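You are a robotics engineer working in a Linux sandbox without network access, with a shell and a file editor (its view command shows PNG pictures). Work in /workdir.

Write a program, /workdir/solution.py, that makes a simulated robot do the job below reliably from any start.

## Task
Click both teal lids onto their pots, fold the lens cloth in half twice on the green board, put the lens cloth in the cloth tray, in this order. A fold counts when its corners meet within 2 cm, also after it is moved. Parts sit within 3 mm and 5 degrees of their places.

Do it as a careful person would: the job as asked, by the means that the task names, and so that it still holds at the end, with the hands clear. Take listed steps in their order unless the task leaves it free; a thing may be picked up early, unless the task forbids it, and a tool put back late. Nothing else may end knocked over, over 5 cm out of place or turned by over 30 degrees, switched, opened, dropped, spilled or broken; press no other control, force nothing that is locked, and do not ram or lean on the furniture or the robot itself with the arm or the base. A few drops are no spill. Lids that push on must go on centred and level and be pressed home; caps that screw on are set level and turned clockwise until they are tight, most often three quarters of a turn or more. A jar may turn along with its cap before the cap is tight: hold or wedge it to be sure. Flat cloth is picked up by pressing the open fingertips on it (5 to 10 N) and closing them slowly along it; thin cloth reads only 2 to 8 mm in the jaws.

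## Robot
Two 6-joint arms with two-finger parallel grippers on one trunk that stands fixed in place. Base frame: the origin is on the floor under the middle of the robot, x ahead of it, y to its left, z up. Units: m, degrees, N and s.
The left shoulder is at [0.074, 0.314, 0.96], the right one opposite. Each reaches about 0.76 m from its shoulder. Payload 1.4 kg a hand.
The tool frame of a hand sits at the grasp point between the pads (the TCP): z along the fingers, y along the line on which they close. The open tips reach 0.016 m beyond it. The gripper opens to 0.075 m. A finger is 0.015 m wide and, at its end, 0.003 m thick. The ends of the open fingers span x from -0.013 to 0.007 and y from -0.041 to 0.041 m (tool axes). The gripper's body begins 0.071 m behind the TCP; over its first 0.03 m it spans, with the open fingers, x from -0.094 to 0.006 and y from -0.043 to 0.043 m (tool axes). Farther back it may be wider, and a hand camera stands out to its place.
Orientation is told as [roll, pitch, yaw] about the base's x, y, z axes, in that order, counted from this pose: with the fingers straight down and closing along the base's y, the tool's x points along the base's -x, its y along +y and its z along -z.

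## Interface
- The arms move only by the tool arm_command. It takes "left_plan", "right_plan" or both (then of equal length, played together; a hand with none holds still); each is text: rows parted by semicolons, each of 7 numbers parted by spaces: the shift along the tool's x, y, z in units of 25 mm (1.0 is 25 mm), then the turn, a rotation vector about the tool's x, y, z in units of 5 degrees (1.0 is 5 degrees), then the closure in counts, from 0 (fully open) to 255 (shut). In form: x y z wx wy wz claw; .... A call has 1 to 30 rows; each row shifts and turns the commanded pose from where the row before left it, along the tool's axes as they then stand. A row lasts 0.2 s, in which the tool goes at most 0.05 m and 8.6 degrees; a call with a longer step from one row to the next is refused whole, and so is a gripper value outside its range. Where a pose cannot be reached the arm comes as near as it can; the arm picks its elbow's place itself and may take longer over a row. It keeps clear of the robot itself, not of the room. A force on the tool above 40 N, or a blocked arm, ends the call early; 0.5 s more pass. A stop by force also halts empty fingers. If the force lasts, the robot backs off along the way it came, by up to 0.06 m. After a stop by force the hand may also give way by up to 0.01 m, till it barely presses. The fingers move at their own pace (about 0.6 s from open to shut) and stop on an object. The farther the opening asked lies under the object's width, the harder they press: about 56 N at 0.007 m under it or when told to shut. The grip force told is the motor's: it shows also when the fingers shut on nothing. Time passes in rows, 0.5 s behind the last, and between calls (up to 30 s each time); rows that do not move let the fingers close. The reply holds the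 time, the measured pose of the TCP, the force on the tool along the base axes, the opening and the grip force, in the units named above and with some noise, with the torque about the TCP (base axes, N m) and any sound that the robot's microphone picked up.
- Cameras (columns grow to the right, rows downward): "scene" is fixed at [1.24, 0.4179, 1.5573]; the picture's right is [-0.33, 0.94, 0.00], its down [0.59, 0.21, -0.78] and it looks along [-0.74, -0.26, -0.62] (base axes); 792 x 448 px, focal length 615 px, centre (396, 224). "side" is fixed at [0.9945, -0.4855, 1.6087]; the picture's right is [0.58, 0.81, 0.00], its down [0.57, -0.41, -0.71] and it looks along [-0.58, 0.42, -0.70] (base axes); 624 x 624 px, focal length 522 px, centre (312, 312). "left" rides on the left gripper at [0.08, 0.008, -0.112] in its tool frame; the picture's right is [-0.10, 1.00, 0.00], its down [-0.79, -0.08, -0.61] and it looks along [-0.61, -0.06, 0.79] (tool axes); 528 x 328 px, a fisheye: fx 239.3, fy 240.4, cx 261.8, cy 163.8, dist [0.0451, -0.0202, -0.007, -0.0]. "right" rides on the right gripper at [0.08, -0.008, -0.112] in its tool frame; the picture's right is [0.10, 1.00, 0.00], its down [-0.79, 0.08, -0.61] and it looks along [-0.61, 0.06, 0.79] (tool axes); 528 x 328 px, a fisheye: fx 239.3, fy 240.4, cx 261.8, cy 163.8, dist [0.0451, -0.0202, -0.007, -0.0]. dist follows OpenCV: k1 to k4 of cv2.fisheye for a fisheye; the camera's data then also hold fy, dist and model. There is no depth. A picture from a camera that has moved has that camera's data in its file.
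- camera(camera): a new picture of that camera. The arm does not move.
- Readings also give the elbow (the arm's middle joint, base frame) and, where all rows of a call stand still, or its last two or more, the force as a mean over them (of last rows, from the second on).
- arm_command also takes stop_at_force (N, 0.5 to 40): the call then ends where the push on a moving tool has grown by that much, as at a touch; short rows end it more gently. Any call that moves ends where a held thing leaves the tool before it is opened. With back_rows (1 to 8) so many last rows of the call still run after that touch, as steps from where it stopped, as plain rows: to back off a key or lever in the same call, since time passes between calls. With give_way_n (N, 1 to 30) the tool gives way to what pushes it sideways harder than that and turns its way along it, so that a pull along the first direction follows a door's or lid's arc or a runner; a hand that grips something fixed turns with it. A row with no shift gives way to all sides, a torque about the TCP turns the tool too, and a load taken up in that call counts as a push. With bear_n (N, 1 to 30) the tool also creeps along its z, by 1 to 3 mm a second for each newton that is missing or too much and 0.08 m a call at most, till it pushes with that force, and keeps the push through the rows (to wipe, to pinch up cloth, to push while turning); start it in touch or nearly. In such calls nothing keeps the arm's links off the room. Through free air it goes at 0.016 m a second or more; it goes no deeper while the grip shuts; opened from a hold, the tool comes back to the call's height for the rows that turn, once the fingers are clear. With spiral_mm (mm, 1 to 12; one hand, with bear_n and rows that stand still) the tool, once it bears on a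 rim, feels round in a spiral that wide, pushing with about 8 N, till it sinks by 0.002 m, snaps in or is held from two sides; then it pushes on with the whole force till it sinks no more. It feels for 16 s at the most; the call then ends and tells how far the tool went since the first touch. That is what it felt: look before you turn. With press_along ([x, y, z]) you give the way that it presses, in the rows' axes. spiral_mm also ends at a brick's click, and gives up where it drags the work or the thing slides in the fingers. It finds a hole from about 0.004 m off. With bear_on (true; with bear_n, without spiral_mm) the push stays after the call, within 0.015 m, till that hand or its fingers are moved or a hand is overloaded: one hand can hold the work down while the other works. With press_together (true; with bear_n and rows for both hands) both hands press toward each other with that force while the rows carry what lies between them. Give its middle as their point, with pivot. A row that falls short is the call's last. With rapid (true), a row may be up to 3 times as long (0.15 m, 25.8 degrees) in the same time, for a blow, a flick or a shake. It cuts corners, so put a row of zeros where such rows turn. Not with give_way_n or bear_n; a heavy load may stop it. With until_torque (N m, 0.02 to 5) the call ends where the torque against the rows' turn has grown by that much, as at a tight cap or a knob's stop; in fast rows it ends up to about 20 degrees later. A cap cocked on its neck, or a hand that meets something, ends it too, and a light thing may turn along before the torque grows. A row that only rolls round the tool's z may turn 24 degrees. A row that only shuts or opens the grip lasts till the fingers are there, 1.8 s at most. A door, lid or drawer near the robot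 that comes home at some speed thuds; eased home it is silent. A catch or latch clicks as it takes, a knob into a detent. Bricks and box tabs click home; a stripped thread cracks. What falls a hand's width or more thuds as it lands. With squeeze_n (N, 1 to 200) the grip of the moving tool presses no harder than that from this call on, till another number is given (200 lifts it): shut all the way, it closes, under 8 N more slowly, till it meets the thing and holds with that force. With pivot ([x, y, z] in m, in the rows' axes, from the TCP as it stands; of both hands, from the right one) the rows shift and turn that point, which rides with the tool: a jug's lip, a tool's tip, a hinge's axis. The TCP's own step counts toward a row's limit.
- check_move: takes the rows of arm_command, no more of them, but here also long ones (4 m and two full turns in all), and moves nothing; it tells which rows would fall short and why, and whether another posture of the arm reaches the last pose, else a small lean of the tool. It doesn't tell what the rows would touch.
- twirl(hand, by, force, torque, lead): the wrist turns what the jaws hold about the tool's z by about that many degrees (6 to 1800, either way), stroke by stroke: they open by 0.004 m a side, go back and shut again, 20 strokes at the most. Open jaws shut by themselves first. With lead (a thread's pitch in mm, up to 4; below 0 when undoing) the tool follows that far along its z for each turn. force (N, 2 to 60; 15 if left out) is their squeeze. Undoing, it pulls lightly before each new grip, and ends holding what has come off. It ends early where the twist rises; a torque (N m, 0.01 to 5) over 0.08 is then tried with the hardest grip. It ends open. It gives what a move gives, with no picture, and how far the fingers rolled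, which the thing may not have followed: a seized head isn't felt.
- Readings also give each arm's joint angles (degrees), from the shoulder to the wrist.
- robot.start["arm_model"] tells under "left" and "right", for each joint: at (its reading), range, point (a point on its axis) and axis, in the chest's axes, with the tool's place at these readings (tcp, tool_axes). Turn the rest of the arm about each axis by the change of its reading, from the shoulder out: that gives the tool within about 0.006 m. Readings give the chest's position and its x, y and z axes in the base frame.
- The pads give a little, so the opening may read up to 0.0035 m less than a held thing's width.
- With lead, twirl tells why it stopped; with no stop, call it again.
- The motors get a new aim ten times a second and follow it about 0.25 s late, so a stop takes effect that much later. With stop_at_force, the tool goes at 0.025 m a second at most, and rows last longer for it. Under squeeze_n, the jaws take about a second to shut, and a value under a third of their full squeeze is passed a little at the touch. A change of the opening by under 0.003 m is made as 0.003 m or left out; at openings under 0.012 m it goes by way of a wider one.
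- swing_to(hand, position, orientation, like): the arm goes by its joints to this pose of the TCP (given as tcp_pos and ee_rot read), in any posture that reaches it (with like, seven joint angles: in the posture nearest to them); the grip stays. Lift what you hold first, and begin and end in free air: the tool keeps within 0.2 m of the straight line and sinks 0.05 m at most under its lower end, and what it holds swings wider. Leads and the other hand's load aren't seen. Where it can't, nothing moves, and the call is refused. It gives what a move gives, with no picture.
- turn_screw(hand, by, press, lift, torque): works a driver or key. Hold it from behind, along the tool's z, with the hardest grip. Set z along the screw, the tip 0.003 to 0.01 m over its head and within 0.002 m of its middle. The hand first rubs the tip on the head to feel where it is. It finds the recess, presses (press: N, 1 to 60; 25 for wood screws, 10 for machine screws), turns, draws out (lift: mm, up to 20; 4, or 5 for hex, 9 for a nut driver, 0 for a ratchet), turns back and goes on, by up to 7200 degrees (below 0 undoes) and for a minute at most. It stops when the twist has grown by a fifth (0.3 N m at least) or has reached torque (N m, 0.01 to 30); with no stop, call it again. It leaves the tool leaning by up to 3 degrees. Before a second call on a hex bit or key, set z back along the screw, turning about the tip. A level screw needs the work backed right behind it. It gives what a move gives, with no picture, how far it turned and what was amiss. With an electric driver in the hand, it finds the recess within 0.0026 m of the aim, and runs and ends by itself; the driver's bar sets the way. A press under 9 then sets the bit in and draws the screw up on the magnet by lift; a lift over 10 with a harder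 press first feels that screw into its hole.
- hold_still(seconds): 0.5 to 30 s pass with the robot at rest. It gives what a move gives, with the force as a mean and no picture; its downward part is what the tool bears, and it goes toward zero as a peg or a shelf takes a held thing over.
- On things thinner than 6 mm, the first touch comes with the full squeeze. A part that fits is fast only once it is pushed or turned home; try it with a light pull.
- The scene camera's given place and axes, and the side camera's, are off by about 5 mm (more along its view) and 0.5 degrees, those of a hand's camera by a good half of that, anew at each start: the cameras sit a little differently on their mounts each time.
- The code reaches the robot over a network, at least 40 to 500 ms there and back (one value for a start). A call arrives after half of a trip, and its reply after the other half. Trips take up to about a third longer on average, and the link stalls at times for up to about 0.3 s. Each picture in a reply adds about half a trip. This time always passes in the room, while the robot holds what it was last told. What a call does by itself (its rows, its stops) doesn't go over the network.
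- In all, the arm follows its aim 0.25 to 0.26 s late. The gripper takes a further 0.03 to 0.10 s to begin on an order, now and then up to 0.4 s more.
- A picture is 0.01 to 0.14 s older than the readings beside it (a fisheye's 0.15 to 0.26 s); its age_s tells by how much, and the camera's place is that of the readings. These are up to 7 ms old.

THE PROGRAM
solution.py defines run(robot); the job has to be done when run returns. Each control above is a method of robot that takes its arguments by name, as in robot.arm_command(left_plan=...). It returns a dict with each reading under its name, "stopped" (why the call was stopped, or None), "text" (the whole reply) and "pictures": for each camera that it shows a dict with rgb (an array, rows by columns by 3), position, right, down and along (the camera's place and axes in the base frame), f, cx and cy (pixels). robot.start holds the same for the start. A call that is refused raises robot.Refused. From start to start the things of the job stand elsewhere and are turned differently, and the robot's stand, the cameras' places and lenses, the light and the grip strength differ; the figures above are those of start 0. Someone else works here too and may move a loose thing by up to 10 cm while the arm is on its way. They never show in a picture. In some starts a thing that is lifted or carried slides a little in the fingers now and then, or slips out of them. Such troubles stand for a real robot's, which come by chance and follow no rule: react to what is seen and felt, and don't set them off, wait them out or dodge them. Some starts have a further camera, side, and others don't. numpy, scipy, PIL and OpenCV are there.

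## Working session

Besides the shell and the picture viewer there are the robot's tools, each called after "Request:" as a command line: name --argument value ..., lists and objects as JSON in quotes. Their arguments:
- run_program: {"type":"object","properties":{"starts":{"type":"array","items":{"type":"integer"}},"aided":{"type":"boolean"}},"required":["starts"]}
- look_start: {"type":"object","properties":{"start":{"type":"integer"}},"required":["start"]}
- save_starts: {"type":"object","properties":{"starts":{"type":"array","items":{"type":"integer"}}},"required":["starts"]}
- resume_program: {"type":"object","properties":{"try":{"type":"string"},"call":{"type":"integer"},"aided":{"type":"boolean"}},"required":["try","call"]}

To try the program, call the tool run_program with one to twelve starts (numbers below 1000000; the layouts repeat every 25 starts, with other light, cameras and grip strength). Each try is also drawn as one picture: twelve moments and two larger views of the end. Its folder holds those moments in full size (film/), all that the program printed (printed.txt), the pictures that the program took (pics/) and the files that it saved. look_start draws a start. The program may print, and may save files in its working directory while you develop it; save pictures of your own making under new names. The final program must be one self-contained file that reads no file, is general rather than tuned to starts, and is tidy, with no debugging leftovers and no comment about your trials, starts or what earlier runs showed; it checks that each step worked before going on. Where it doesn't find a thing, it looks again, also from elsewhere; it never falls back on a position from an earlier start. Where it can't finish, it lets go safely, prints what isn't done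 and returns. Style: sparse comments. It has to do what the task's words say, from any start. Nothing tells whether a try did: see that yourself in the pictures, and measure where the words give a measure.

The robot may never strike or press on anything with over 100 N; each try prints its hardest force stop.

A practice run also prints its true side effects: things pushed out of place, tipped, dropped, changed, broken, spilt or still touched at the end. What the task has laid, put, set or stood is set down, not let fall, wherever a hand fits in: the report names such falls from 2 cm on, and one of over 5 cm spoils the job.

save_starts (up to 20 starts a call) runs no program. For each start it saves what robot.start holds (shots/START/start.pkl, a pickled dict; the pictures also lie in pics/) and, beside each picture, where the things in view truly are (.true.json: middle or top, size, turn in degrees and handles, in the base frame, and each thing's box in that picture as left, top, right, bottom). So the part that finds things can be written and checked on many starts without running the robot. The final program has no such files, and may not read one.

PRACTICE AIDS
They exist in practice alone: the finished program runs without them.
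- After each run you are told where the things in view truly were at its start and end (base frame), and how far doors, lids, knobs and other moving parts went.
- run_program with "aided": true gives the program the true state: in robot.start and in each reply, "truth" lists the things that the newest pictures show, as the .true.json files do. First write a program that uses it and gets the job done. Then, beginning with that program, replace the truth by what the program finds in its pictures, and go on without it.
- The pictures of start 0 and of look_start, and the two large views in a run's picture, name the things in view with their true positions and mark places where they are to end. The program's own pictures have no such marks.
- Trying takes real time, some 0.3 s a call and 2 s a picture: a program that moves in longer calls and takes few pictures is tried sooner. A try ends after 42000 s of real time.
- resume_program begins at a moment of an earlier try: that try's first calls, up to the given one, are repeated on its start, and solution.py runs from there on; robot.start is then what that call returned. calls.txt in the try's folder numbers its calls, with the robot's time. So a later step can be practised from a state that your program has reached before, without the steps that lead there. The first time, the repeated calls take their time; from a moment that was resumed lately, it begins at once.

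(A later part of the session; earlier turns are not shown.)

```bash
cd /workdir/dev; cat src/b_robot.py src/d_see.py src/dbg.py src/e_p.py src/g_u.py; cat x; cat build* 2>/dev/null | head -40
```

```text
# ---------------------------------------------------------------- the robot

def plans(rows):
    """Each hand's rows of shift, turn and opening, written as the robot takes them."""
    return {hand + "_plan": ";".join(
        " ".join(f"{v:.4f}" for v in np.r_[shift / 0.025, np.degrees(turn) / 5])
        + f" {round(255 * (1 - opening / FULL_WIDTH))}" for shift, turn, opening in steps)
        for hand, steps in rows.items()}


class Arms:
    """Moves the hands through true poses and takes pictures with corrected cameras."""

    def __init__(self, robot):
        self.robot = robot
        self.reply = robot.start
        self.models = {hand: ArmModel(hand, robot.start) for hand in HANDS}
        self.fixed = [name for name in robot.start["pictures"] if name not in HANDS]
        self.fixed_poses = {}
        self.asked = {hand: self.reading(hand) for hand in HANDS}
        self.opening = {hand: FULL_WIDTH if self.width(hand) > 0.07 else 0.0 for hand in HANDS}
        self.push = {hand: np.zeros(3) for hand in HANDS}
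        self.heard = ""

    def reading(self, hand):
        turn = Rotation.from_euler("xyz", self.reply[hand + "_ee_rot"], degrees=True).as_matrix()
        return np.array(self.reply[hand + "_tcp_pos"], float), turn @ DOWN

    def pose(self, hand):
        return self.models[hand].true(*self.reading(hand))

    def aimed(self, hand):
        return self.models[hand].true(*self.asked[hand])

    def tip(self, hand):
        p, R = self.pose(hand)
        return p + R @ TIP

    def width(self, hand):
        return self.reply[hand + "_width"]

    def force(self, hand):
        return np.array(self.reply.get(hand + "_mean force", self.reply[hand + "_force"]), float)

    def correct(self, name, view):
        if name in HANDS:
            view.tool = self.models[name].true_tool(*view.told)
            view.p, view.R = self.models[name].true_camera(*view.told)
        elif name in self.fixed_poses:
            view.p, view.R = self.fixed_poses[name]
        return view

    def look(self, name):
        if name in HANDS:
            # A picture is older than the readings beside it, so the soft arm has to come to rest first.
            self.reply = self.robot.hold_still(seconds=0.7)
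        return self.correct(name, View(self.robot.camera(camera=name)["pictures"][name]))

    def send(self, rows, **options):
        self.reply = self.robot.arm_command(**plans(rows), **options)
        self.heard += str(self.reply.get("heard", ""))
        short = [f"out of reach in {why}" for key, why in self.reply.items() if "out of reach" in key]
        stopped = self.reply["stopped"] or (short[0] if short else None)
        for hand, steps in rows.items():
            self.opening[hand] = steps[-1][2]
            if stopped:
                self.asked[hand], self.push[hand] = self.reading(hand), np.zeros(3)
        return stopped

    def follow(self, paths, skips=4, **options):
        """Play lists of (position, axes, opening), one row each; returns why it stopped, if it did."""
        now, steps = {hand: self.asked[hand] for hand in paths}, []
        for row in zip(*paths.values()):
            ends = {hand: self.models[hand].read(*goal[:2]) for hand, goal in zip(paths, row)}
            count = max(rows_needed(now[hand], ends[hand], 0.049, 8.4) for hand in paths)
            steps += [{hand: (*between(now[hand], ends[hand], i / count), goal[2]) for hand, goal in zip(paths, row)}
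                      for i in range(1, count + 1)]
            now = ends
        now = dict(self.asked)
        for first in range(0, len(steps), 30):
            rows = {hand: [] for hand in paths}
            for step in steps[first:first + 30]:
                for hand, (P, Q, opening) in step.items():
                    p, R = now[hand]
                    rows[hand].append((R.T @ (P - p), rot_log(R.T @ Q), opening))
                    now[hand] = P, Q
            stopped = self.send(rows, **options)
            if stopped: self.robot.say('STOP', stopped[:90], [self.width(h) for h in paths])  # DEBUG
            if not stopped:
                continue
            # The way goes on past a pose out of reach, and after a loose fold has dropped out of the jaws.
            short = stopped.startswith("out of reach")
            if short or "left the tool" in stopped and all(self.width(hand) > 0.0005 for hand in paths):
                row = int(re.search(r"\d+", stopped)[0])
                rest = steps[first + (row + 2 if short else max(row - 1, 1)):] or steps[-1:] * (row + first < len(steps))
                if rest and skips:
                    return self.follow({hand: [(*self.models[hand].true(*step[hand][:2]), step[hand][2]) for step in rest]
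                                        for hand in paths}, skips - 1, **options)
                if all(norm(steps[-1][hand][0] - self.reading(hand)[0]) < 0.015 for hand in paths):
                    return None
            return stopped
        for hand in paths:
            # The commanded pose is not told, so its estimate is drawn toward the readings.
            off = norm(now[hand][0] - self.reading(hand)[0]) + 1e-6
            self.asked[hand] = between(now[hand], self.reading(hand), max(0.25, 1 - 0.003 / off))
        return None

    def move(self, goals, step=0.04, turn=7.5, rest=0, **options):
        """Straight legs through goals, which hold for each hand a list of (position, axes[, opening])."""
        paths = {hand: [] for hand in goals}
        now = {hand: (*self.aimed(hand), self.opening[hand]) for hand in goals}
        for leg in zip(*goals.values()):
            count = max(rows_needed(now[hand], goal, step, turn) for hand, goal in zip(goals, leg))
            for hand, goal in zip(goals, leg):
                opening = goal[2] if len(goal) > 2 else now[hand][2]
                paths[hand] += [(*between(now[hand], goal, i / count), opening) for i in range(1, count + 1)]
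                now[hand] = (goal[0], goal[1], opening)
        return self.follow({hand: path + path[-1:] * rest for hand, path in paths.items()}, **options)

    def go(self, hand, *goals, **options):
        return self.move({hand: goals}, **options)

    def settle(self, goals, within=0.001, tries=3):
        """Make up for what the soft joints leave the hands short of their poses."""
        for _ in range(tries):
            rows = {}
            for hand, goal in goals.items():
                (p, R), (P, Q) = self.reading(hand), self.models[hand].read(*goal[:2])
                shift, turn = R.T @ (P - p), rot_log(R.T @ Q)
                if within < norm(shift) < 0.03:
                    rows[hand] = [(0.85 * shift, 0.6 * turn.clip(-0.05, 0.05), self.opening[hand])]
            if not rows or self.send(rows):
                break
        for hand in goals:
            self.asked[hand] = self.reading(hand)

    def shift(self, shifts):
        """Shift the hands' aims by one row, however far the hands lag behind them."""
        stopped = self.send({hand: [(self.asked[hand][1].T @ shift, np.zeros(3), self.opening[hand])]
                             for hand, shift in shifts.items()})
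        self.asked.update({hand: self.reading(hand) for hand in shifts})
        return stopped

    def fits(self, hand, pose):
        """Whether the arm can end in this pose, clear of the trunk and the other arm."""
        (p, R), (P, Q) = self.asked[hand], self.models[hand].read(*pose)
        row = (R.T @ (P - p), rot_log(R.T @ Q), self.opening[hand])
        return not any("would meet" in str(why) for why in self.robot.check_move(**plans({hand: [row]})).values())

    def grip(self, openings, rows=1, **options):
        """Change the openings evenly over so many rows, with the arms still."""
        still = np.zeros(3)
        return self.send({hand: [(still, still, w) for w in np.linspace(self.opening[hand], width, rows + 1)[1:]]
                          for hand, width in openings.items()}, **options)

    def press(self, forces, pace=1.5, rest=1):
        """Change the force with which fingertips push on what they touch, by pace newtons a row."""
        forces = {hand: np.zeros(3) + force for hand, force in forces.items()}
        count = min(28, 1 + int(max(norm(force - self.push[hand]) for hand, force in forces.items()) / pace))
        rows = {}
        for hand, force in forces.items():
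            ramp = list(np.linspace(self.push[hand], force, count + 1)) + [force] * rest
            poses = [pushing(hand, *self.asked[hand], f) for f in ramp]
            rows[hand] = [(R.T @ (P - p), rot_log(R.T @ Q), self.opening[hand])
                          for (p, R), (P, Q) in zip(poses, poses[1:])]
            self.push[hand] = force
        return self.send(rows)

    def relax(self, *hands):
        self.press({hand: 0 for hand in hands}, pace=4, rest=0)
        self.asked.update({hand: self.reading(hand) for hand in hands})

    def swing(self, goals, rest=0):
        """Go to poses along straight lines in the joints, which keeps within their ranges."""
        joints = {hand: (inverse(hand, *self.aimed(hand))[0], inverse(hand, *goal[:2])[0])
                  for hand, goal in goals.items()}

        def sweep(count):
            return {hand: [forward(hand, a + (b - a) * t)[:2] for t in np.linspace(0, 1, count + 1)]
                    for hand, (a, b) in joints.items()}

        paths = sweep(max(rows_needed(a, b, 0.045 / 8, 7.8 / 8)
                          for path in sweep(8).values() for a, b in zip(path, path[1:])))
        openings = {hand: goal[2] if len(goal) > 2 else self.opening[hand] for hand, goal in goals.items()}
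        return self.follow({hand: [(*pose, openings[hand]) for pose in path[1:] + path[-1:] * rest]
                            for hand, path in paths.items()})

    def park(self, *hands):
        """Draw hands back beside the trunk, out of the cameras' way."""
        self.swing({hand: forward(hand, vec(25 if hand == "left" else -25, -22, 118, 58, 0, 0))[:2] for hand in hands})


# ---------------------------------------------------------------- the board and calibration

BENCH = Plan((0.2, -0.8), (0.9, 0.85), 0.003)


class Board:
    half = BOARD_HALF

    def __init__(self, centre, yaw):
        self.centre, self.yaw = np.asarray(centre, float), yaw

    def local(self, xy):
        return (np.asarray(xy)[..., :2] - self.centre) @ rot_z(self.yaw)[:2, :2]

    def place(self, local):
        return self.centre + np.asarray(local) @ rot_z(self.yaw)[:2, :2].T

    def beyond(self, xy):
        return (np.abs(self.local(xy)) - self.half).max(-1)

    def height(self, xy):
        return np.where(self.beyond(xy) < 0, BOARD_Z, TABLE_Z)

    def misfit(self, p, rays):
        """Angles by which rays from p miss the board's edge."""
        steep = np.maximum(-rays[:, 2], 0.05)
        reach = (p[2] - BOARD_Z) / steep
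        return self.beyond(p + rays * reach[:, None]) / reach * np.sqrt(steep)


def rough_board(view):
    image, seen = BENCH.draw(view, view.smooth(), BOARD_Z)
    for part in blobs(opened((hues(image)[0] > 0.09) & seen, 4), 0.06 / BENCH.cell ** 2):
        centre, size, angle = cv2.minAreaRect(outline(part))
        if np.all(np.abs(np.array(size) * BENCH.cell - 0.35) < 0.06):
            return Board(BENCH.place(centre), wrap(angle, 90))
    return None


def board_edge(view, board):
    """Rays, in the camera's axes, to where the board's green top meets the wood."""
    image = view.smooth()
    grid = np.indices(image.shape[:2])[::-1].transpose(1, 2, 0)
    near = board.beyond(view.on_level(grid, BOARD_Z)) < 0.08
    parts = blobs(opened((hues(image)[0] > 0.08) & near, 1), 500)
    if not parts:
        return np.zeros((0, 3))
    points, inner, outer = edge_points(view, parts[0], image[..., 1] - image[..., 0])
    return view.own_rays(points[(hues(inner)[0] > 0.1) & (hues(outer)[0] < -0.09)][::3])


def calibrate(arms, board):
    """Fit the arms' and cameras' errors, and the board's place, to pictures of the board's edge."""
    postures = ((8, 25, 80, 62, -16, -55), (4, 12, 105, 35, -12, -65), (0, 40, 62, 62, 0, 0),
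                (-4, 22, 96, 35, 5, 68), (-12, 8, 95, 54, 21, 50), (0, 16, 88, 62, -4, 0))
    shots = []
    for hand in ("right", "left"):
        mirror = vec(1, 1, 1, 1, 1, 1) if hand == "right" else vec(-1, 1, 1, 1, -1, -1)
        for posture in postures:
            q = mirror * posture + vec(heading(hand, board.centre), 0, 0, 0, 0, 0)
            arms.swing({hand: forward(hand, q)[:2]}, rest=2)
            shots.append((hand, arms.look(hand)))
        arms.park(hand)
    fixed = [(name, arms.look(name)) for name in arms.fixed]
    edges = [board_edge(view, board) for _, view in shots + fixed]

    def unpack(x):
        for k, hand in enumerate(HANDS):
            arms.models[hand].errors = ArmModel.USUAL + ArmModel.SPREAD * x[3 + 15 * k:18 + 15 * k]
        for k, (name, view) in enumerate(fixed):
            shift, turn = x[33 + 6 * k:39 + 6 * k].reshape(2, 3)
            arms.fixed_poses[name] = (view.told[0] + view.told[1] @ (shift * vec(0.005, 0.005, 0.01)),
                                      rot_exp(np.radians(0.5 * turn)) @ view.told[1])
        return Board(board.centre + 0.02 * x[:2], board.yaw + 3 * x[2])

    def misfits(x):
        fitted = unpack(x)
        views = [arms.correct(name, view) for name, view in shots + fixed]
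        return [fitted.misfit(view.p, rays @ view.R.T) * view.focal[0] for view, rays in zip(views, edges)]

    def cost(x, scale):
        pixels = np.concatenate(misfits(x))
        return np.r_[0.35 * np.sign(pixels) * scale * np.sqrt(np.log1p((pixels / scale) ** 2)), x]

    x = np.zeros(33 + 6 * len(fixed))
    for scale in (12, 3, 1.2):
        x = least_squares(cost, x, args=(scale,), max_nfev=12, ftol=1e-3).x
    good = [len(m) > 30 and np.mean(np.abs(m) < 3) > 0.6 for m in misfits(x)]
    return unpack(x), all(sum(g for g, (name, _) in zip(good, shots) if name == hand) >= 5 for hand in HANDS)


# ---------------------------------------------------------------- seeing the cloth

SIDE, PILE_Z = 0.318, BOARD_Z + 0.003
TOP = Plan((0.2, -0.76), (0.86, 0.76), 0.002)


def cloth_map(view, board, level=None):
    """Cells of TOP that a picture shows as cloth, and those that it shows as bare board or wood."""
    beyond = board.beyond(TOP.xy)
    image, seen = TOP.draw(view, view.smooth(0.6), level or board.height(TOP.xy) + 0.002)
    r, g, b = image.transpose(2, 0, 1)
    tint = np.dstack([r - (g + b) / 2, 0.866 * (g - b)]) / (image.max(-1) + 8)[..., None]
    hue, strength = np.degrees(np.arctan2(tint[..., 1], tint[..., 0])), norm(tint)
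    glare = r > 244
    warm = seen & (hue > 20) & (hue < 66) & (strength > 0.2)

    def usual(cells, otherwise):
        return np.median(tint[cells], 0) if cells.sum() > 200 else otherwise

    def off(colour, palest, deepest):
        share = np.clip(tint @ colour / (colour @ colour), palest, deepest)
        return norm(tint - share[..., None] * colour)

    def blueness(t):
        return (1 - t[..., 0] - t[..., 1] / 1.732) / (1.01 - t[..., 0] + t[..., 1] / 1.732)

    wood = usual(warm & (beyond > 0.01) & (strength < np.quantile(strength[warm], 0.97)) & (
        np.abs(board.local(TOP.xy)[..., 0]) < 0.3), 0.38 * toward(36))
    yellow = usual(opened(warm & (hue > bearing(wood) + 4) & (strength > norm(wood) + 0.1), 2),
                   0.58 * toward(bearing(wood) + 11))
    from_cloth, from_wood = off(yellow, 0.55, 1.4), off(wood, 0.1, 1.7)
    on_board = (hue > 20) & (hue < 72) & (strength > 0.17)
    on_wood = (from_cloth < 0.09) & np.where(glare, blueness(tint) < blueness(0.6 * yellow + 0.4 * wood), from_cloth < from_wood)
    cloth = seen & np.where(beyond < -0.005, on_board, on_wood)
    cloth &= r > 0.4 * np.quantile(r[warm], 0.8)
    green = (hue > 80) & (strength > 0.1) & (beyond < 0.005) & (g > 40)
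    return cloth, seen & ~cloth & (green | (from_wood < 0.06) & (r > 60) & (strength > 0.12) & (beyond > -0.005))


class Shape:
    """The cloth's outline from above; what any picture shows as bare is left out, and what none shows is as before."""

    def __init__(self, maps, before=None):
        cloth, bare = (np.any(parts, 0) for parts in zip(*maps))
        if before is not None:
            cloth |= before.mask
        parts = blobs(opened(ndimage.binary_fill_holes(closed(opened(cloth & ~bare, 2), 2)), 2), 0.004 / TOP.cell ** 2)
        if not parts:
            raise Trouble("the cloth could not be found")
        self.mask = parts[0]
        self.area = self.mask.sum() * TOP.cell ** 2
        self.middle = TOP.xy[self.mask].mean(0)
        points = ndimage.gaussian_filter1d(TOP.place(outline(self.mask)), 1.2, axis=0, mode="wrap")[::-1]
        run = np.r_[0, np.cumsum(norm(np.diff(points, axis=0)))]
        self.rim = np.c_[tuple(np.interp(np.arange(0, run[-1], TOP.cell), run, points[:, k]) for k in (0, 1))]

    def depth(self, xy):
        """How far within the outline these places lie."""
        contour = self.rim.astype(np.float32)
        return np.array([cv2.pointPolygonTest(contour, tuple(map(float, p)), True) for p in np.reshape(xy, (-1, 2))])

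    def along(self, index, length):
        return self.rim[int(round(index + length / TOP.cell)) % len(self.rim)]

    def tips(self):
        ahead, behind = (unit(np.roll(self.rim, k, 0) - self.rim) for k in (-12, 12))
        convex = ahead[:, 0] * behind[:, 1] > ahead[:, 1] * behind[:, 0]
        sharp = np.where(convex, (ahead * behind).sum(1), -1)
        peaks = (sharp == ndimage.maximum_filter1d(sharp, 21, mode="wrap")) & (sharp > -0.7)
        return [Tip(self.rim, i) for i in np.flatnonzero(peaks)]

    def farthest(self, way):
        """The tip that lies farthest along that bearing, or the outline's end where it is blunt."""
        end = Tip(self.rim, np.argmax(self.rim @ toward(way)))
        return max(self.tips() + [end], key=lambda tip: tip.place @ toward(way) - 0.02 * (tip is end))


def fit_line(points):
    """A point of the line through these points, and its direction from the first to the last."""
    middle = points.mean(0)
    way = np.linalg.svd(points - middle, full_matrices=False)[2][0]
    return middle, way * np.sign(way @ (points[-1] - points[0]))


def meeting(a, b):
    return a[0] + a[1] * ((b[0] - a[0]) @ across(b[1])) / (a[1] @ across(b[1]) + 1e-9)


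class Tip:
    """A point of the outline, with the ways its two edges leave it and how far they run straight."""

    def __init__(self, rim, index):
        self.index = index
        sides = [rim[(index + sense * np.arange(len(rim) // 2)) % len(rim)] for sense in (1, -1)]
        lines = [fit_line(side[4:20]) for side in sides]
        self.ways = [line[1] for line in lines]
        self.angle = np.degrees(np.arccos(np.clip(self.ways[0] @ self.ways[1], -1, 1)))
        self.inward = unit(self.ways[0] + self.ways[1])
        self.place = meeting(*lines) if norm(meeting(*lines) - rim[index]) < 0.01 else rim[index]
        self.runs = [TOP.cell * next((k for k in range(8, len(side)) if np.abs(
            (side[3:k] - side[3]) @ across(unit(side[k] - side[3]))).max() > 0.003 + k * TOP.cell / 40), len(side))
            for side in sides]


class Box(Board):
    """The rectangle that fits most of an outline, with its yaw near the given one."""

    def __init__(self, rim, yaw):
        angle = cv2.minAreaRect((rim * 1000).astype(np.float32))[2]
        super().__init__((0, 0), yaw + wrap(angle - yaw, 90))
        low, high = self.local(rim).min(0), self.local(rim).max(0)

        def misses(x):
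            self.centre, self.half, self.yaw = x[:2], x[2:4], 300 * x[4]
            return self.beyond(rim)

        guess = np.r_[self.place((low + high) / 2), (high - low) / 2 - 0.003, self.yaw / 300]
        self.ragged = np.quantile(np.abs(misses(least_squares(misses, guess, loss="soft_l1", f_scale=0.001).x)), 0.9)
        self.rim = self.local(rim)

    def span(self, axis, part):
        """Size along an axis, measured that part of the way out along the other."""
        near = self.rim[np.abs(self.rim[:, 1 - axis] - part * self.half[1 - axis]) < 0.02, axis]
        return np.median(near[near > 0]) - np.median(near[near < 0]) if (near > 0).any() and (near < 0).any() else 0.0

import json as _json, pickle as _pickle, os as _os
LIMIT=520
class Spy:
    """Development only: logs calls, keeps the truth and the pictures."""
    def __init__(s,robot):
        s.r=robot; s.start=robot.start; s.Refused=robot.Refused; s.n=0; s.f=open('log.jsonl','w'); s.g=open('notes.txt','w'); s.truth={}; s.keep(robot.start); s.t=robot.start.get('time',0); s.p=open('pics.pkl','wb')
    def keep(s,r):
        new={}
        for t in r.get('truth') or []:
            if 'centre' in t: new.setdefault(t['name'],[]).append(t)
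        s.truth.update(new)
    def say(s,*a): print(f'[{s.n}] t{round(s.t)}',*a,file=s.g,flush=True)
    def __getattr__(s,name):
        def f(**k):
            r=getattr(s.r,name)(**k); s.n+=1; s.keep(r); s.t=r.get('time',s.t)
            d={a:b for a,b in r.items() if a not in('pictures','text','truth')}; d['n']=s.n; d['call']=name
            d['args']={a:(b if not a.endswith('_plan') else b.count(';')+1) for a,b in k.items()}
            d['truth']=[t for n in('lens cloth','teal lid','lens pad holder','green board','cloth tray') for t in s.truth.get(n,[])]
            s.f.write(_json.dumps(d,default=lambda o:np.asarray(o).tolist())+'\n'); s.f.flush()
            return r
        return f
    def lids(s): return [(mm(l['centre']),l['tilt']) for l in s.truth.get('teal lid',[])]
_look=Arms.look
def _keeping(arms,name):
    v=_look(arms,name); spy=arms.robot; d=dict(v.__dict__); d['rgb']=cv2.imencode('.jpg',v.rgb[...,::-1],[cv2.IMWRITE_JPEG_QUALITY,97,cv2.IMWRITE_JPEG_SAMPLING_FACTOR,cv2.IMWRITE_JPEG_SAMPLING_FACTOR_444])[1]
    _pickle.dump((spy.n,name,d),spy.p); spy.p.flush(); return v
Arms.look=_keeping
def mm(v): return np.round(np.asarray(v)*1000).astype(int).tolist()
def cloth_truth(spy): return (spy.truth.get('lens cloth') or [None])[0]
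def say_hand(arms,h,t=''):
    r=arms.reply; arms.robot.say(t,h,'tip',mm(arms.tip(h)),'F',r.get(h+'_mean force',r[h+'_force']),'w',r[h+'_width'],r['stopped'] or '')
def log(cl,*a): cl.arms.robot.say('  ',*a)
def tipinfo(cl,tip,hand=None):
    c=cloth_truth(cl.arms.robot); s=f'tip{mm(cl.board.local(tip.place))} a{round(tip.angle)} runs{mm(tip.runs)}'
    if c: d=norm(true_corners(cl)[:,:2]-cl.board.local(tip.place)); s+=f' c{d.argmin()}:{mm(d.min())}'
    return s+(f' dist{mm(norm(tip.place-cl.arms.tip(hand)[:2]))}' if hand else '')
def boxinfo(cl,b): return f'box{mm(2*b.half)} at{mm(cl.board.local(b.centre))} yaw{b.yaw-cl.board.yaw:.0f} rag{mm(b.ragged)} wx{mm([b.span(0,k) for k in(.6,-.6)])} wy{mm([b.span(1,k) for k in(.6,-.6)])}'
def true_corners(cl):
    spy=cl.arms.robot; P=np.array(cloth_truth(spy)['own_corners']); t=(spy.truth.get('green board') or [None])[0]; B=Board(t['centre'][:2],cl.board.yaw) if t else cl.board
    return np.c_[B.local(P),P[:,2]-BOARD_Z]
def note(cl,t,*more,cams=('scene',)):
    a=cl.arms; spy=a.robot
    if t in('hung','hang','laid','primed','SLIP','straddle','scoop'):
        for c in cams: a.look(c)
    c=cloth_truth(spy); x=''
    if c:
        P=true_corners(cl); k=np.argsort(P[:,1]); x=f"{mm(P[:,:2])}"
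        if t in('half','layed'): x=f'pairs {mm(P[k[2]]-P[k[3]])} {mm(P[k[0]]-P[k[1]])} span {mm(P[k[2:],1].mean()-P[k[:2],1].mean())}'
        if t in('quarter','tray','hang','laid','scoop'): Q=P[getattr(cl,'order',[0,1,2,3])]; x=f'GAP {mm(norm(P[:,None]-P[None]).max())} rel {mm((Q-Q.mean(0))[:,:3 if t=="hang" else 2])}'.replace(' ','').replace('GAP','GAP ').replace('rel',' rel')
        x+=f" open {c['lies_open']} top {mm(c['top_z']-BOARD_Z)}"
    spy.say(t,*more,x,*[f'{h[0]}:w{a.width(h)}' for h in cl.held])
def closeups(cl,b):
    a=cl.arms; K=at(b.place(b.half*(1,-1)),BOARD_Z)
    try: a.swing({'left':(*overhead(a,'left',K,.18),.075)}); a.look('left'); log(cl,'closeup')
    except Trouble: pass
def save_cal(arms,board,key):
    _os.makedirs('/workdir/dev/cal',exist_ok=True)
    _pickle.dump(({h:(m.errors,m.mount) for h,m in arms.models.items()},arms.fixed_poses,board.centre,board.yaw),open(f'/workdir/dev/cal/{key}.pkl','wb'))
def run_key(): return _os.path.basename(_os.getcwd()).split('start')[1].split('_')[0]
def load_cal(robot):
    sh=_pickle.load(open(f'/workdir/shots/{run_key()}/start.pkl','rb'))
    keep=robot.start; robot.start=sh; arms=Arms(robot); robot.start=keep
    if 'left_tcp_pos' not in keep: keep=robot.hold_still(seconds=0.5)
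    arms.reply=keep; arms.asked={h:arms.reading(h) for h in HANDS}; arms.opening={h:(0.0 if keep[h+'_finger_force']>3 else min(FULL_WIDTH,arms.width(h))) for h in HANDS}
    m,arms.fixed_poses,c,y=_pickle.load(open(f'/workdir/dev/cal/{run_key()}.pkl','rb'))
    for h in HANDS: arms.models[h].errors,arms.models[h].mount=m[h]
    return arms,Board(c,y)
def begin(robot):
    spy=Spy(robot)
    if _os.path.exists(f'/workdir/dev/cal/{run_key()}.pkl'):
        arms,board=load_cal(spy)
        if spy.start.get('time',1)==0: arms.park(*HANDS)
    else:
        arms=Arms(spy); board=rough_board(arms.look('scene')); arms.park(*HANDS); board,ok=calibrate(arms,board); spy.say('calibrated',ok); save_cal(arms,board,run_key())
    _pickle.dump((board.centre,board.yaw),open('board.pkl','wb'))
    return arms,board
def guarded(f):
    import traceback
    try: f()
    except Exception: open('notes.txt','a').write('[0] t0 CRASH '+traceback.format_exc()[-600:].replace('\n',' | ')+'\n')
def run(robot):
    global LIMIT
    arms,board=begin(robot); cl=Cloth(arms,board); ld=Lids(arms,board); ld.run(); cl.pots=ld.pressed; arms.robot.say("lids",arms.robot.lids()); LIMIT=arms.robot.t+250; guarded(cl.run)

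def reheld(cl):
    cl.held={h:0. for h in HANDS if cl.arms.opening[h]==0 and cl.holds(h)}
    cl.arms.look('scene'); t=cl.arms.robot.truth.get('teal lid',[]); cl.pots=[vec(*l['centre'][:2]) for l in t]
def flaps(cl,fold):
    cl.arms.look('scene'); P=np.array(cloth_truth(cl.arms.robot)['own_corners']); return np.c_[fold.local(P),P[:,2]-BOARD_Z]
PATHS=dict(round=((-.85,.4,40),(-.6,.72,30),(-.3,.92,15),(0,.98,0),(.35,.9,-10),(.6,.62,-15),(.84,.34,-20),(.99,.16,-25)),
 g=((-.85,.28,20),(-.6,.48,0),(-.3,.78,-5),(0,.96,-8),(.35,.88,-15),(.6,.65,-20),(.84,.36,-25),(.99,.16,-25)),
 low=((-.82,.26,20),(-.5,.42,-5),(-.15,.6,-15),(.15,.7,-20),(.42,.68,-25),(.66,.55,-25),(.86,.34,-25),(.99,.16,-25)),
 g0=((-.85,.28,20),(-.6,.48,0),(-.3,.78,0),(0,.96,0),(.35,.88,0),(.6,.65,0),(.84,.36,0),(.99,.16,0)),
 low0=((-.82,.26,20),(-.5,.42,0),(-.15,.6,0),(.15,.7,0),(.42,.68,0),(.66,.55,0),(.86,.34,0),(.99,.16,0)))
def flips(cl,names,reach=.144,half=.159):
    a=cl.arms; h='left'; reheld(cl); home=a.aimed(h); B=cl.board
    for name in names:
        rim=cl.see(level=PILE_Z).rim; box=Box(rim[B.local(rim)[:,1]<BOARD_HALF[1]-.06],B.yaw); fold=Board(box.place((0,-box.half[1]))+half*toward(box.yaw+90),box.yaw)
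        P=flaps(cl,fold); k=np.argsort(P[:,1]); k=np.r_[sorted(k[:2]),sorted(k[2:])]; out=[]; aside,r=fold.local(a.tip(h)); b0=mm(P[k[:2],:2])
        path=[rolled(at(fold.place((aside,-y*reach)),BOARD_Z+z*reach),fold.yaw,r,cl.TILT) for y,z,r in PATHS[name]]
        for seg in (path[:2],path[2:4],path[4:6],path[6:]):
            a.go(h,*seg,step=.02,rest=1)
            if seg[-1] is path[-1]: a.settle({h:path[-1]},.002,2)
            P=flaps(cl,fold); tip=np.r_[fold.local(a.tip(h)),a.tip(h)[2]-BOARD_Z]; out.append(mm(P[k[2:]]-tip))
        a.look(h); log(cl,name,str(('base',b0,mm(P[k[:2],:2]),'tip',mm(tip),out)).replace(' ',''))
        a.go(h,*[rolled(at(fold.place((aside,-y*reach)),BOARD_Z+z*reach),fold.yaw,r,cl.TILT) for y,z,r in ((.8,.45,0),(.4,.85,10),(0,.95,20),(-.4,.85,40),(-.8,.5,40))],home,step=.025,rest=1); a.settle({h:home},.002,1)
def variant(options):
    """Cycles through options from run to run."""
    f='/workdir/dev/variant.txt'; k=int(open(f).read()) if _os.path.exists(f) else 0; open(f,'w').write(str(k+1)); print('variant',options[k%len(options)]); return options[k%len(options)]
#!/bin/bash
cd /workdir/dev; printf 'def run(robot):\n    global LIMIT\n    arms,board=begin(robot); cl=Cloth(arms,board); %s\n' "$1" > src/e_p.py; ./b $2 e_p.py
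#!/bin/bash
cd /workdir/dev/src; cat "$@" > /workdir/solution.py; python3 -m py_compile /workdir/solution.py && echo built
```

```bash
cd /workdir/dev; cat src/a_geo.py
```

```text
"""Click both lids onto their pots, spread and fold the lens cloth twice, and lay it in its tray."""
import re
from itertools import combinations, islice

import cv2
import numpy as np
from scipy import ndimage
from scipy.optimize import least_squares
from scipy.spatial.transform import Rotation

HANDS = ("left", "right")
OTHER = {"left": "right", "right": "left"}

# Sizes of the bench and of the things on it, in metres.
TABLE_Z = 0.750
BOARD_Z = 0.762
BOARD_HALF = np.array([0.17, 0.18])

# The arm's geometry; the fingertips are given in the tool frame.
BASE = {"left": np.array([0.06, 0.3, 0.96]), "right": np.array([0.06, -0.3, 0.96])}
SHOULDER, UPPER_ARM, FOREARM, WRIST, ELBOW_ZERO = 0.02, 0.264, 0.2522, 0.074, 13.77
TOOL = np.array([0.044, 0.0, 0.1667])
TIP = np.array([-0.003, 0.0, 0.016])
FULL_WIDTH = 0.075
STIFFNESS = np.array([80, 80, 80, 10, 10, 10])  # N m a radian

UP = np.array([0.0, 0.0, 1.0])
DOWN = np.diag([-1.0, 1.0, -1.0])


class Trouble(Exception):
    """A step could not be done."""


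# ---------------------------------------------------------------- geometry

def vec(*values):
    return np.array(values, float)


def norm(v):
    return np.linalg.norm(v, axis=-1)


def unit(v):
    v = np.asarray(v, float)
    return v / (norm(v)[..., None] + 1e-12)


def at(xy, z):
    return vec(xy[0], xy[1], z)


def across(v):
    return vec(-v[1], v[0])


def bearing(v):
    return np.degrees(np.arctan2(v[1], v[0]))


def toward(degrees):
    return vec(np.cos(np.radians(degrees)), np.sin(np.radians(degrees)))


def wrap(degrees, period=360):
    return (degrees + period / 2) % period - period / 2


def rot_exp(v):
    return Rotation.from_rotvec(v).as_matrix()


def rot_log(R):
    return Rotation.from_matrix(R).as_rotvec()


def rot_x(degrees):
    c, s = toward(degrees)
    return np.array([[1, 0, 0], [0, c, -s], [0, s, c]])


def rot_y(degrees):
    c, s = toward(degrees)
    return np.array([[c, 0, s], [0, 1, 0], [-s, 0, c]])


def rot_z(degrees):
    c, s = toward(degrees)
    return np.array([[c, -s, 0], [s, c, 0], [0, 0, 1]])


def nearest_rotation(M):
    u, _, v = np.linalg.svd(np.asarray(M, float))
    return u @ v


def aim(yaw, tilt=0.0):
    """Tool axes with level jaws, the fingers leaning by tilt from straight down toward yaw."""
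    return rot_z(yaw) @ rot_y(-tilt) @ DOWN


def heading(hand, p):
    return bearing(np.asarray(p)[:2] - BASE[hand][:2])


def forward(hand, q):
    """TCP pose for the joints (heading, shoulder, elbow, pitch, side, roll), and the links' ends."""
    joints = [vec(SHOULDER, 0, 0)]
    for length, angle in ((UPPER_ARM, q[1]), (FOREARM, q[1] + q[2] - ELBOW_ZERO), (WRIST, q[1] + q[2] + q[3])):
        c, s = toward(angle)
        joints.append(joints[-1] + length * vec(s, 0, c))
    turn = rot_z(q[0])
    joints = BASE[hand] + np.array(joints) @ turn.T
    R = turn @ rot_y(q[1] + q[2] + q[3] - 180) @ rot_x(q[4]) @ rot_z(-q[5]) @ DOWN
    return joints[-1] + R @ TOOL, R, joints


def inverse(hand, p, R):
    """Joints for a TCP pose, and how much farther the arm could stretch."""
    w = p - R @ TOOL - BASE[hand]
    turn = np.arctan2(w[1], w[0])
    out, side = vec(np.cos(turn), np.sin(turn), 0), vec(-np.sin(turn), np.cos(turn), 0)
    pitch = np.arctan2(R[:, 2] @ out, R[2, 2]) % (2 * np.pi)
    lean = np.arcsin(np.clip(R[:, 2] @ side, -1, 1))
    r, u = w @ out - SHOULDER - WRIST * np.sin(pitch), w[2] - WRIST * np.cos(pitch)
    span = np.hypot(r, u)
    bend = np.arccos(np.clip((span ** 2 - UPPER_ARM ** 2 - FOREARM ** 2) / (2 * UPPER_ARM * FOREARM), -1, 1))
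    shoulder = np.arctan2(r, u) - np.arctan2(FOREARM * np.sin(bend), UPPER_ARM + FOREARM * np.cos(bend))
    axis = UP * np.sin(pitch) - out * np.cos(pitch)
    roll = np.arctan2(R[:, 1] @ axis, -R[:, 0] @ axis)
    q = np.degrees([turn, shoulder, bend, pitch - shoulder - bend, lean, roll])
    return q + vec(0, 0, ELBOW_ZERO, -ELBOW_ZERO, 0, 0), UPPER_ARM + FOREARM - span


def leeway(hand, p, R):
    """Least distance from a limit of the arm, in degrees or millimetres; below 0 is out of reach."""
    q, slack = inverse(hand, p, R)
    return min(slack * 1000 - 15, 112 - q[1], 168 - q[2], 84 - abs(q[3]), 82 - abs(q[4]), 110 - abs(q[5]))


def with_tip_at(p, R):
    return p - R @ TIP, R


def pushing(hand, p, R, force):
    """The pose to ask of the soft joints so that fingertips resting in this pose push with that force."""
    if not np.any(force):
        return p, R
    q = inverse(hand, p, R)[0]
    tips = np.array([P + Q @ TIP for P, Q, _ in (forward(hand, q + d) for d in 0.01 * np.eye(7, 6))])
    levers = (tips[:6] - tips[6]) / np.radians(0.01)
    return forward(hand, q + np.degrees(levers @ force / STIFFNESS))[:2]


def between(a, b, t):
    return a[0] + (b[0] - a[0]) * t, a[1] @ rot_exp(rot_log(a[1].T @ b[1]) * t)


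def rows_needed(a, b, step, turn):
    angle = np.degrees(norm(rot_log(a[1].T @ b[1])))
    return max(1, int(np.ceil(max(norm(b[0] - a[0]) / step, angle / turn))))


class ArmModel:
    """Maps what the motors read to where the hand and its camera truly are."""

    # Joint offsets (degrees), sag (degrees a metre of lever), camera shift (mm), camera turn (degrees).
    USUAL = vec(0, 0, 0, 0, 0, 0, 1.8, 1.5, 2.2, 0, 0, 0, 0, 0, 0)
    SPREAD = vec(1.5, 1.5, 2, 3, 3, 4, 1, 1, 1, 2.5, 2.5, 2.5, 0.25, 0.25, 0.25)

    def __init__(self, hand, start):
        self.hand = hand
        self.errors = self.USUAL.copy()
        model, picture = start["arm_model"][hand], View(start["pictures"][hand])
        p, R = np.add(model["tcp"], start["chest position"]), nearest_rotation(np.transpose(model["tool_axes"]))
        self.mount = R.T @ (picture.p - p), R.T @ picture.R

    def joint_errors(self, q):
        p, R, joints = forward(self.hand, q)
        out = toward(q[0])
        shoulder, elbow, wrist, load = (x[:2] @ out for x in (*joints[:3], p - 0.1 * R[:, 2]))
        levers = vec((elbow + load) / 2 - shoulder, load - elbow, load - wrist)
        return self.errors[:6] + np.r_[0, self.errors[6:9] * levers, 0, 0]

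    def true(self, p, R):
        q = inverse(self.hand, p, R)[0]
        return forward(self.hand, q + self.joint_errors(q))[:2]

    def read(self, p, R):
        q = inverse(self.hand, p, R)[0]
        return forward(self.hand, q - self.joint_errors(q))[:2]

    def camera_mount(self):
        return self.mount[0] + self.errors[9:12] / 1000, rot_exp(np.radians(self.errors[12:])) @ self.mount[1]

    def true_tool(self, camera_p, camera_R):
        R = camera_R @ self.mount[1].T
        return self.true(camera_p - R @ self.mount[0], R)

    def true_camera(self, camera_p, camera_R):
        p, R = self.true_tool(camera_p, camera_R)
        shift, turn = self.camera_mount()
        return p + R @ shift, R @ turn


# ---------------------------------------------------------------- pictures

class View:
    """A picture with its camera."""

    def __init__(self, picture):
        self.rgb = np.ascontiguousarray(picture["rgb"])
        self.height, self.width = self.rgb.shape[:2]
        self.p = np.array(picture["position"], float)
        self.R = nearest_rotation(np.transpose([picture["right"], picture["down"], picture["along"]]))
        self.told = self.p, self.R
        self.focal = vec(picture["f"], picture.get("fy", picture["f"]))
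        self.centre = vec(picture["cx"], picture["cy"]) - 0.5
        self.fisheye = picture.get("model") == "fisheye"
        self.dist = np.array(picture.get("dist", np.zeros(4)), float)
        self.tool = None

    def bend(self, angle):
        q, k = angle * angle, self.dist
        return angle * (1 + q * (k[0] + q * (k[1] + q * (k[2] + q * k[3]))))

    def pixel(self, points):
        X = (np.asarray(points, float) - self.p) @ self.R
        if not self.fisheye:
            return X[..., :2] / np.maximum(X[..., 2:], 1e-3) * self.focal + self.centre
        r = norm(X[..., :2]) + 1e-12
        scale = self.bend(np.minimum(np.arctan2(r, X[..., 2]), 1.45)) / r
        return X[..., :2] * scale[..., None] * self.focal + self.centre

    def own_rays(self, pixels):
        m = (np.asarray(pixels, float) - self.centre) / self.focal
        if not self.fisheye:
            return unit(np.concatenate([m, np.ones_like(m[..., :1])], -1))
        r = np.minimum(norm(m), 1.35) + 1e-12
        angle = r
        for _ in range(8):
            angle = angle + r - self.bend(angle)
        return np.concatenate([unit(m) * np.sin(angle)[..., None], np.cos(angle)[..., None]], -1)

    def rays(self, pixels):
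        return self.own_rays(pixels) @ self.R.T

    def on_level(self, pixels, z):
        d = self.rays(pixels)
        return self.p + d * ((z - self.p[2]) / np.minimum(d[..., 2], -1e-3))[..., None]

    def inside(self, pixels, border=2):
        ok = np.all((pixels >= border) & (pixels <= vec(self.width, self.height) - 1 - border), -1)
        return ok & (norm((pixels - self.centre) / self.focal) < 1.08) if self.fisheye else ok

    def sample(self, image, pixels):
        pixels = np.asarray(pixels)
        return ndimage.map_coordinates(image, [pixels[..., 1], pixels[..., 0]], order=1, mode="nearest")

    def smooth(self, sigma=0.7):
        return cv2.GaussianBlur(self.rgb.astype(np.float32), (0, 0), sigma)


def hues(image):
    """Log ratios of green to red and of blue to green."""
    logs = np.log(np.asarray(image, np.float32) + 6)
    return logs[..., 1] - logs[..., 0], logs[..., 2] - logs[..., 1]


class Plan:
    """A level grid on which pictures are redrawn as seen from straight above."""

    def __init__(self, low, high, cell):
        self.low, self.cell = np.asarray(low, float), cell
        self.shape = tuple(np.ceil((np.asarray(high) - self.low) / cell).astype(int)[::-1])
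        self.xy = self.place(np.indices(self.shape)[::-1].transpose(1, 2, 0))

    def place(self, cells):
        return self.low + np.asarray(cells) * self.cell

    def index(self, xy):
        return (np.asarray(xy) - self.low) / self.cell

    def draw(self, view, image, z):
        pixels = view.pixel(np.dstack([self.xy, np.zeros(self.shape) + z])).astype(np.float32)
        return cv2.remap(image, pixels, None, cv2.INTER_LINEAR), view.inside(pixels)


def blobs(mask, least):
    """Connected parts of a mask with at least so many cells, the largest first."""
    count, labels, stats, _ = cv2.connectedComponentsWithStats(mask.astype(np.uint8))
    order = sorted(range(1, count), key=lambda k: -stats[k, 4])
    return [labels == k for k in order if stats[k, 4] >= least]


def outline(mask):
    return max(cv2.findContours(mask.astype(np.uint8), cv2.RETR_EXTERNAL, cv2.CHAIN_APPROX_NONE)[0], key=len)[:, 0]


def disc(radius):
    return cv2.getStructuringElement(cv2.MORPH_ELLIPSE, (2 * radius + 1, 2 * radius + 1))


def opened(mask, radius):
    return cv2.morphologyEx(mask.astype(np.uint8), cv2.MORPH_OPEN, disc(radius)) > 0


def closed(mask, radius):
    return cv2.morphologyEx(mask.astype(np.uint8), cv2.MORPH_CLOSE, disc(radius)) > 0


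def edge_points(view, mask, level, reach=4):
    """Sub-pixel outline of a mask where level falls, with the colours inside and outside of it."""
    points = outline(mask).astype(float)
    along = unit(np.roll(points, -4, 0) - np.roll(points, 4, 0))
    outward = np.c_[-along[:, 1], along[:, 0]]
    steps = np.arange(-reach, reach + 0.01, 0.25)
    profile = view.sample(level, points[:, None] + steps[:, None] * outward[:, None])
    middle = (profile[:, :4].mean(1) + profile[:, -4:].mean(1)) / 2
    i, n = np.maximum((profile < middle[:, None]).argmax(1), 1), np.arange(len(points))
    part = np.clip((profile[n, i - 1] - middle) / (profile[n, i - 1] - profile[n, i] + 1e-9), 0, 1)
    points = points + outward * (steps[i - 1] + 0.25 * part)[:, None]
    image = view.smooth()
    inner, outer = (np.stack([view.sample(image[..., k], points + s * reach * outward) for k in range(3)], -1)
                    for s in (-1, 1))
    keep = view.inside(points, reach)
    return points[keep], inner[keep], outer[keep]
```

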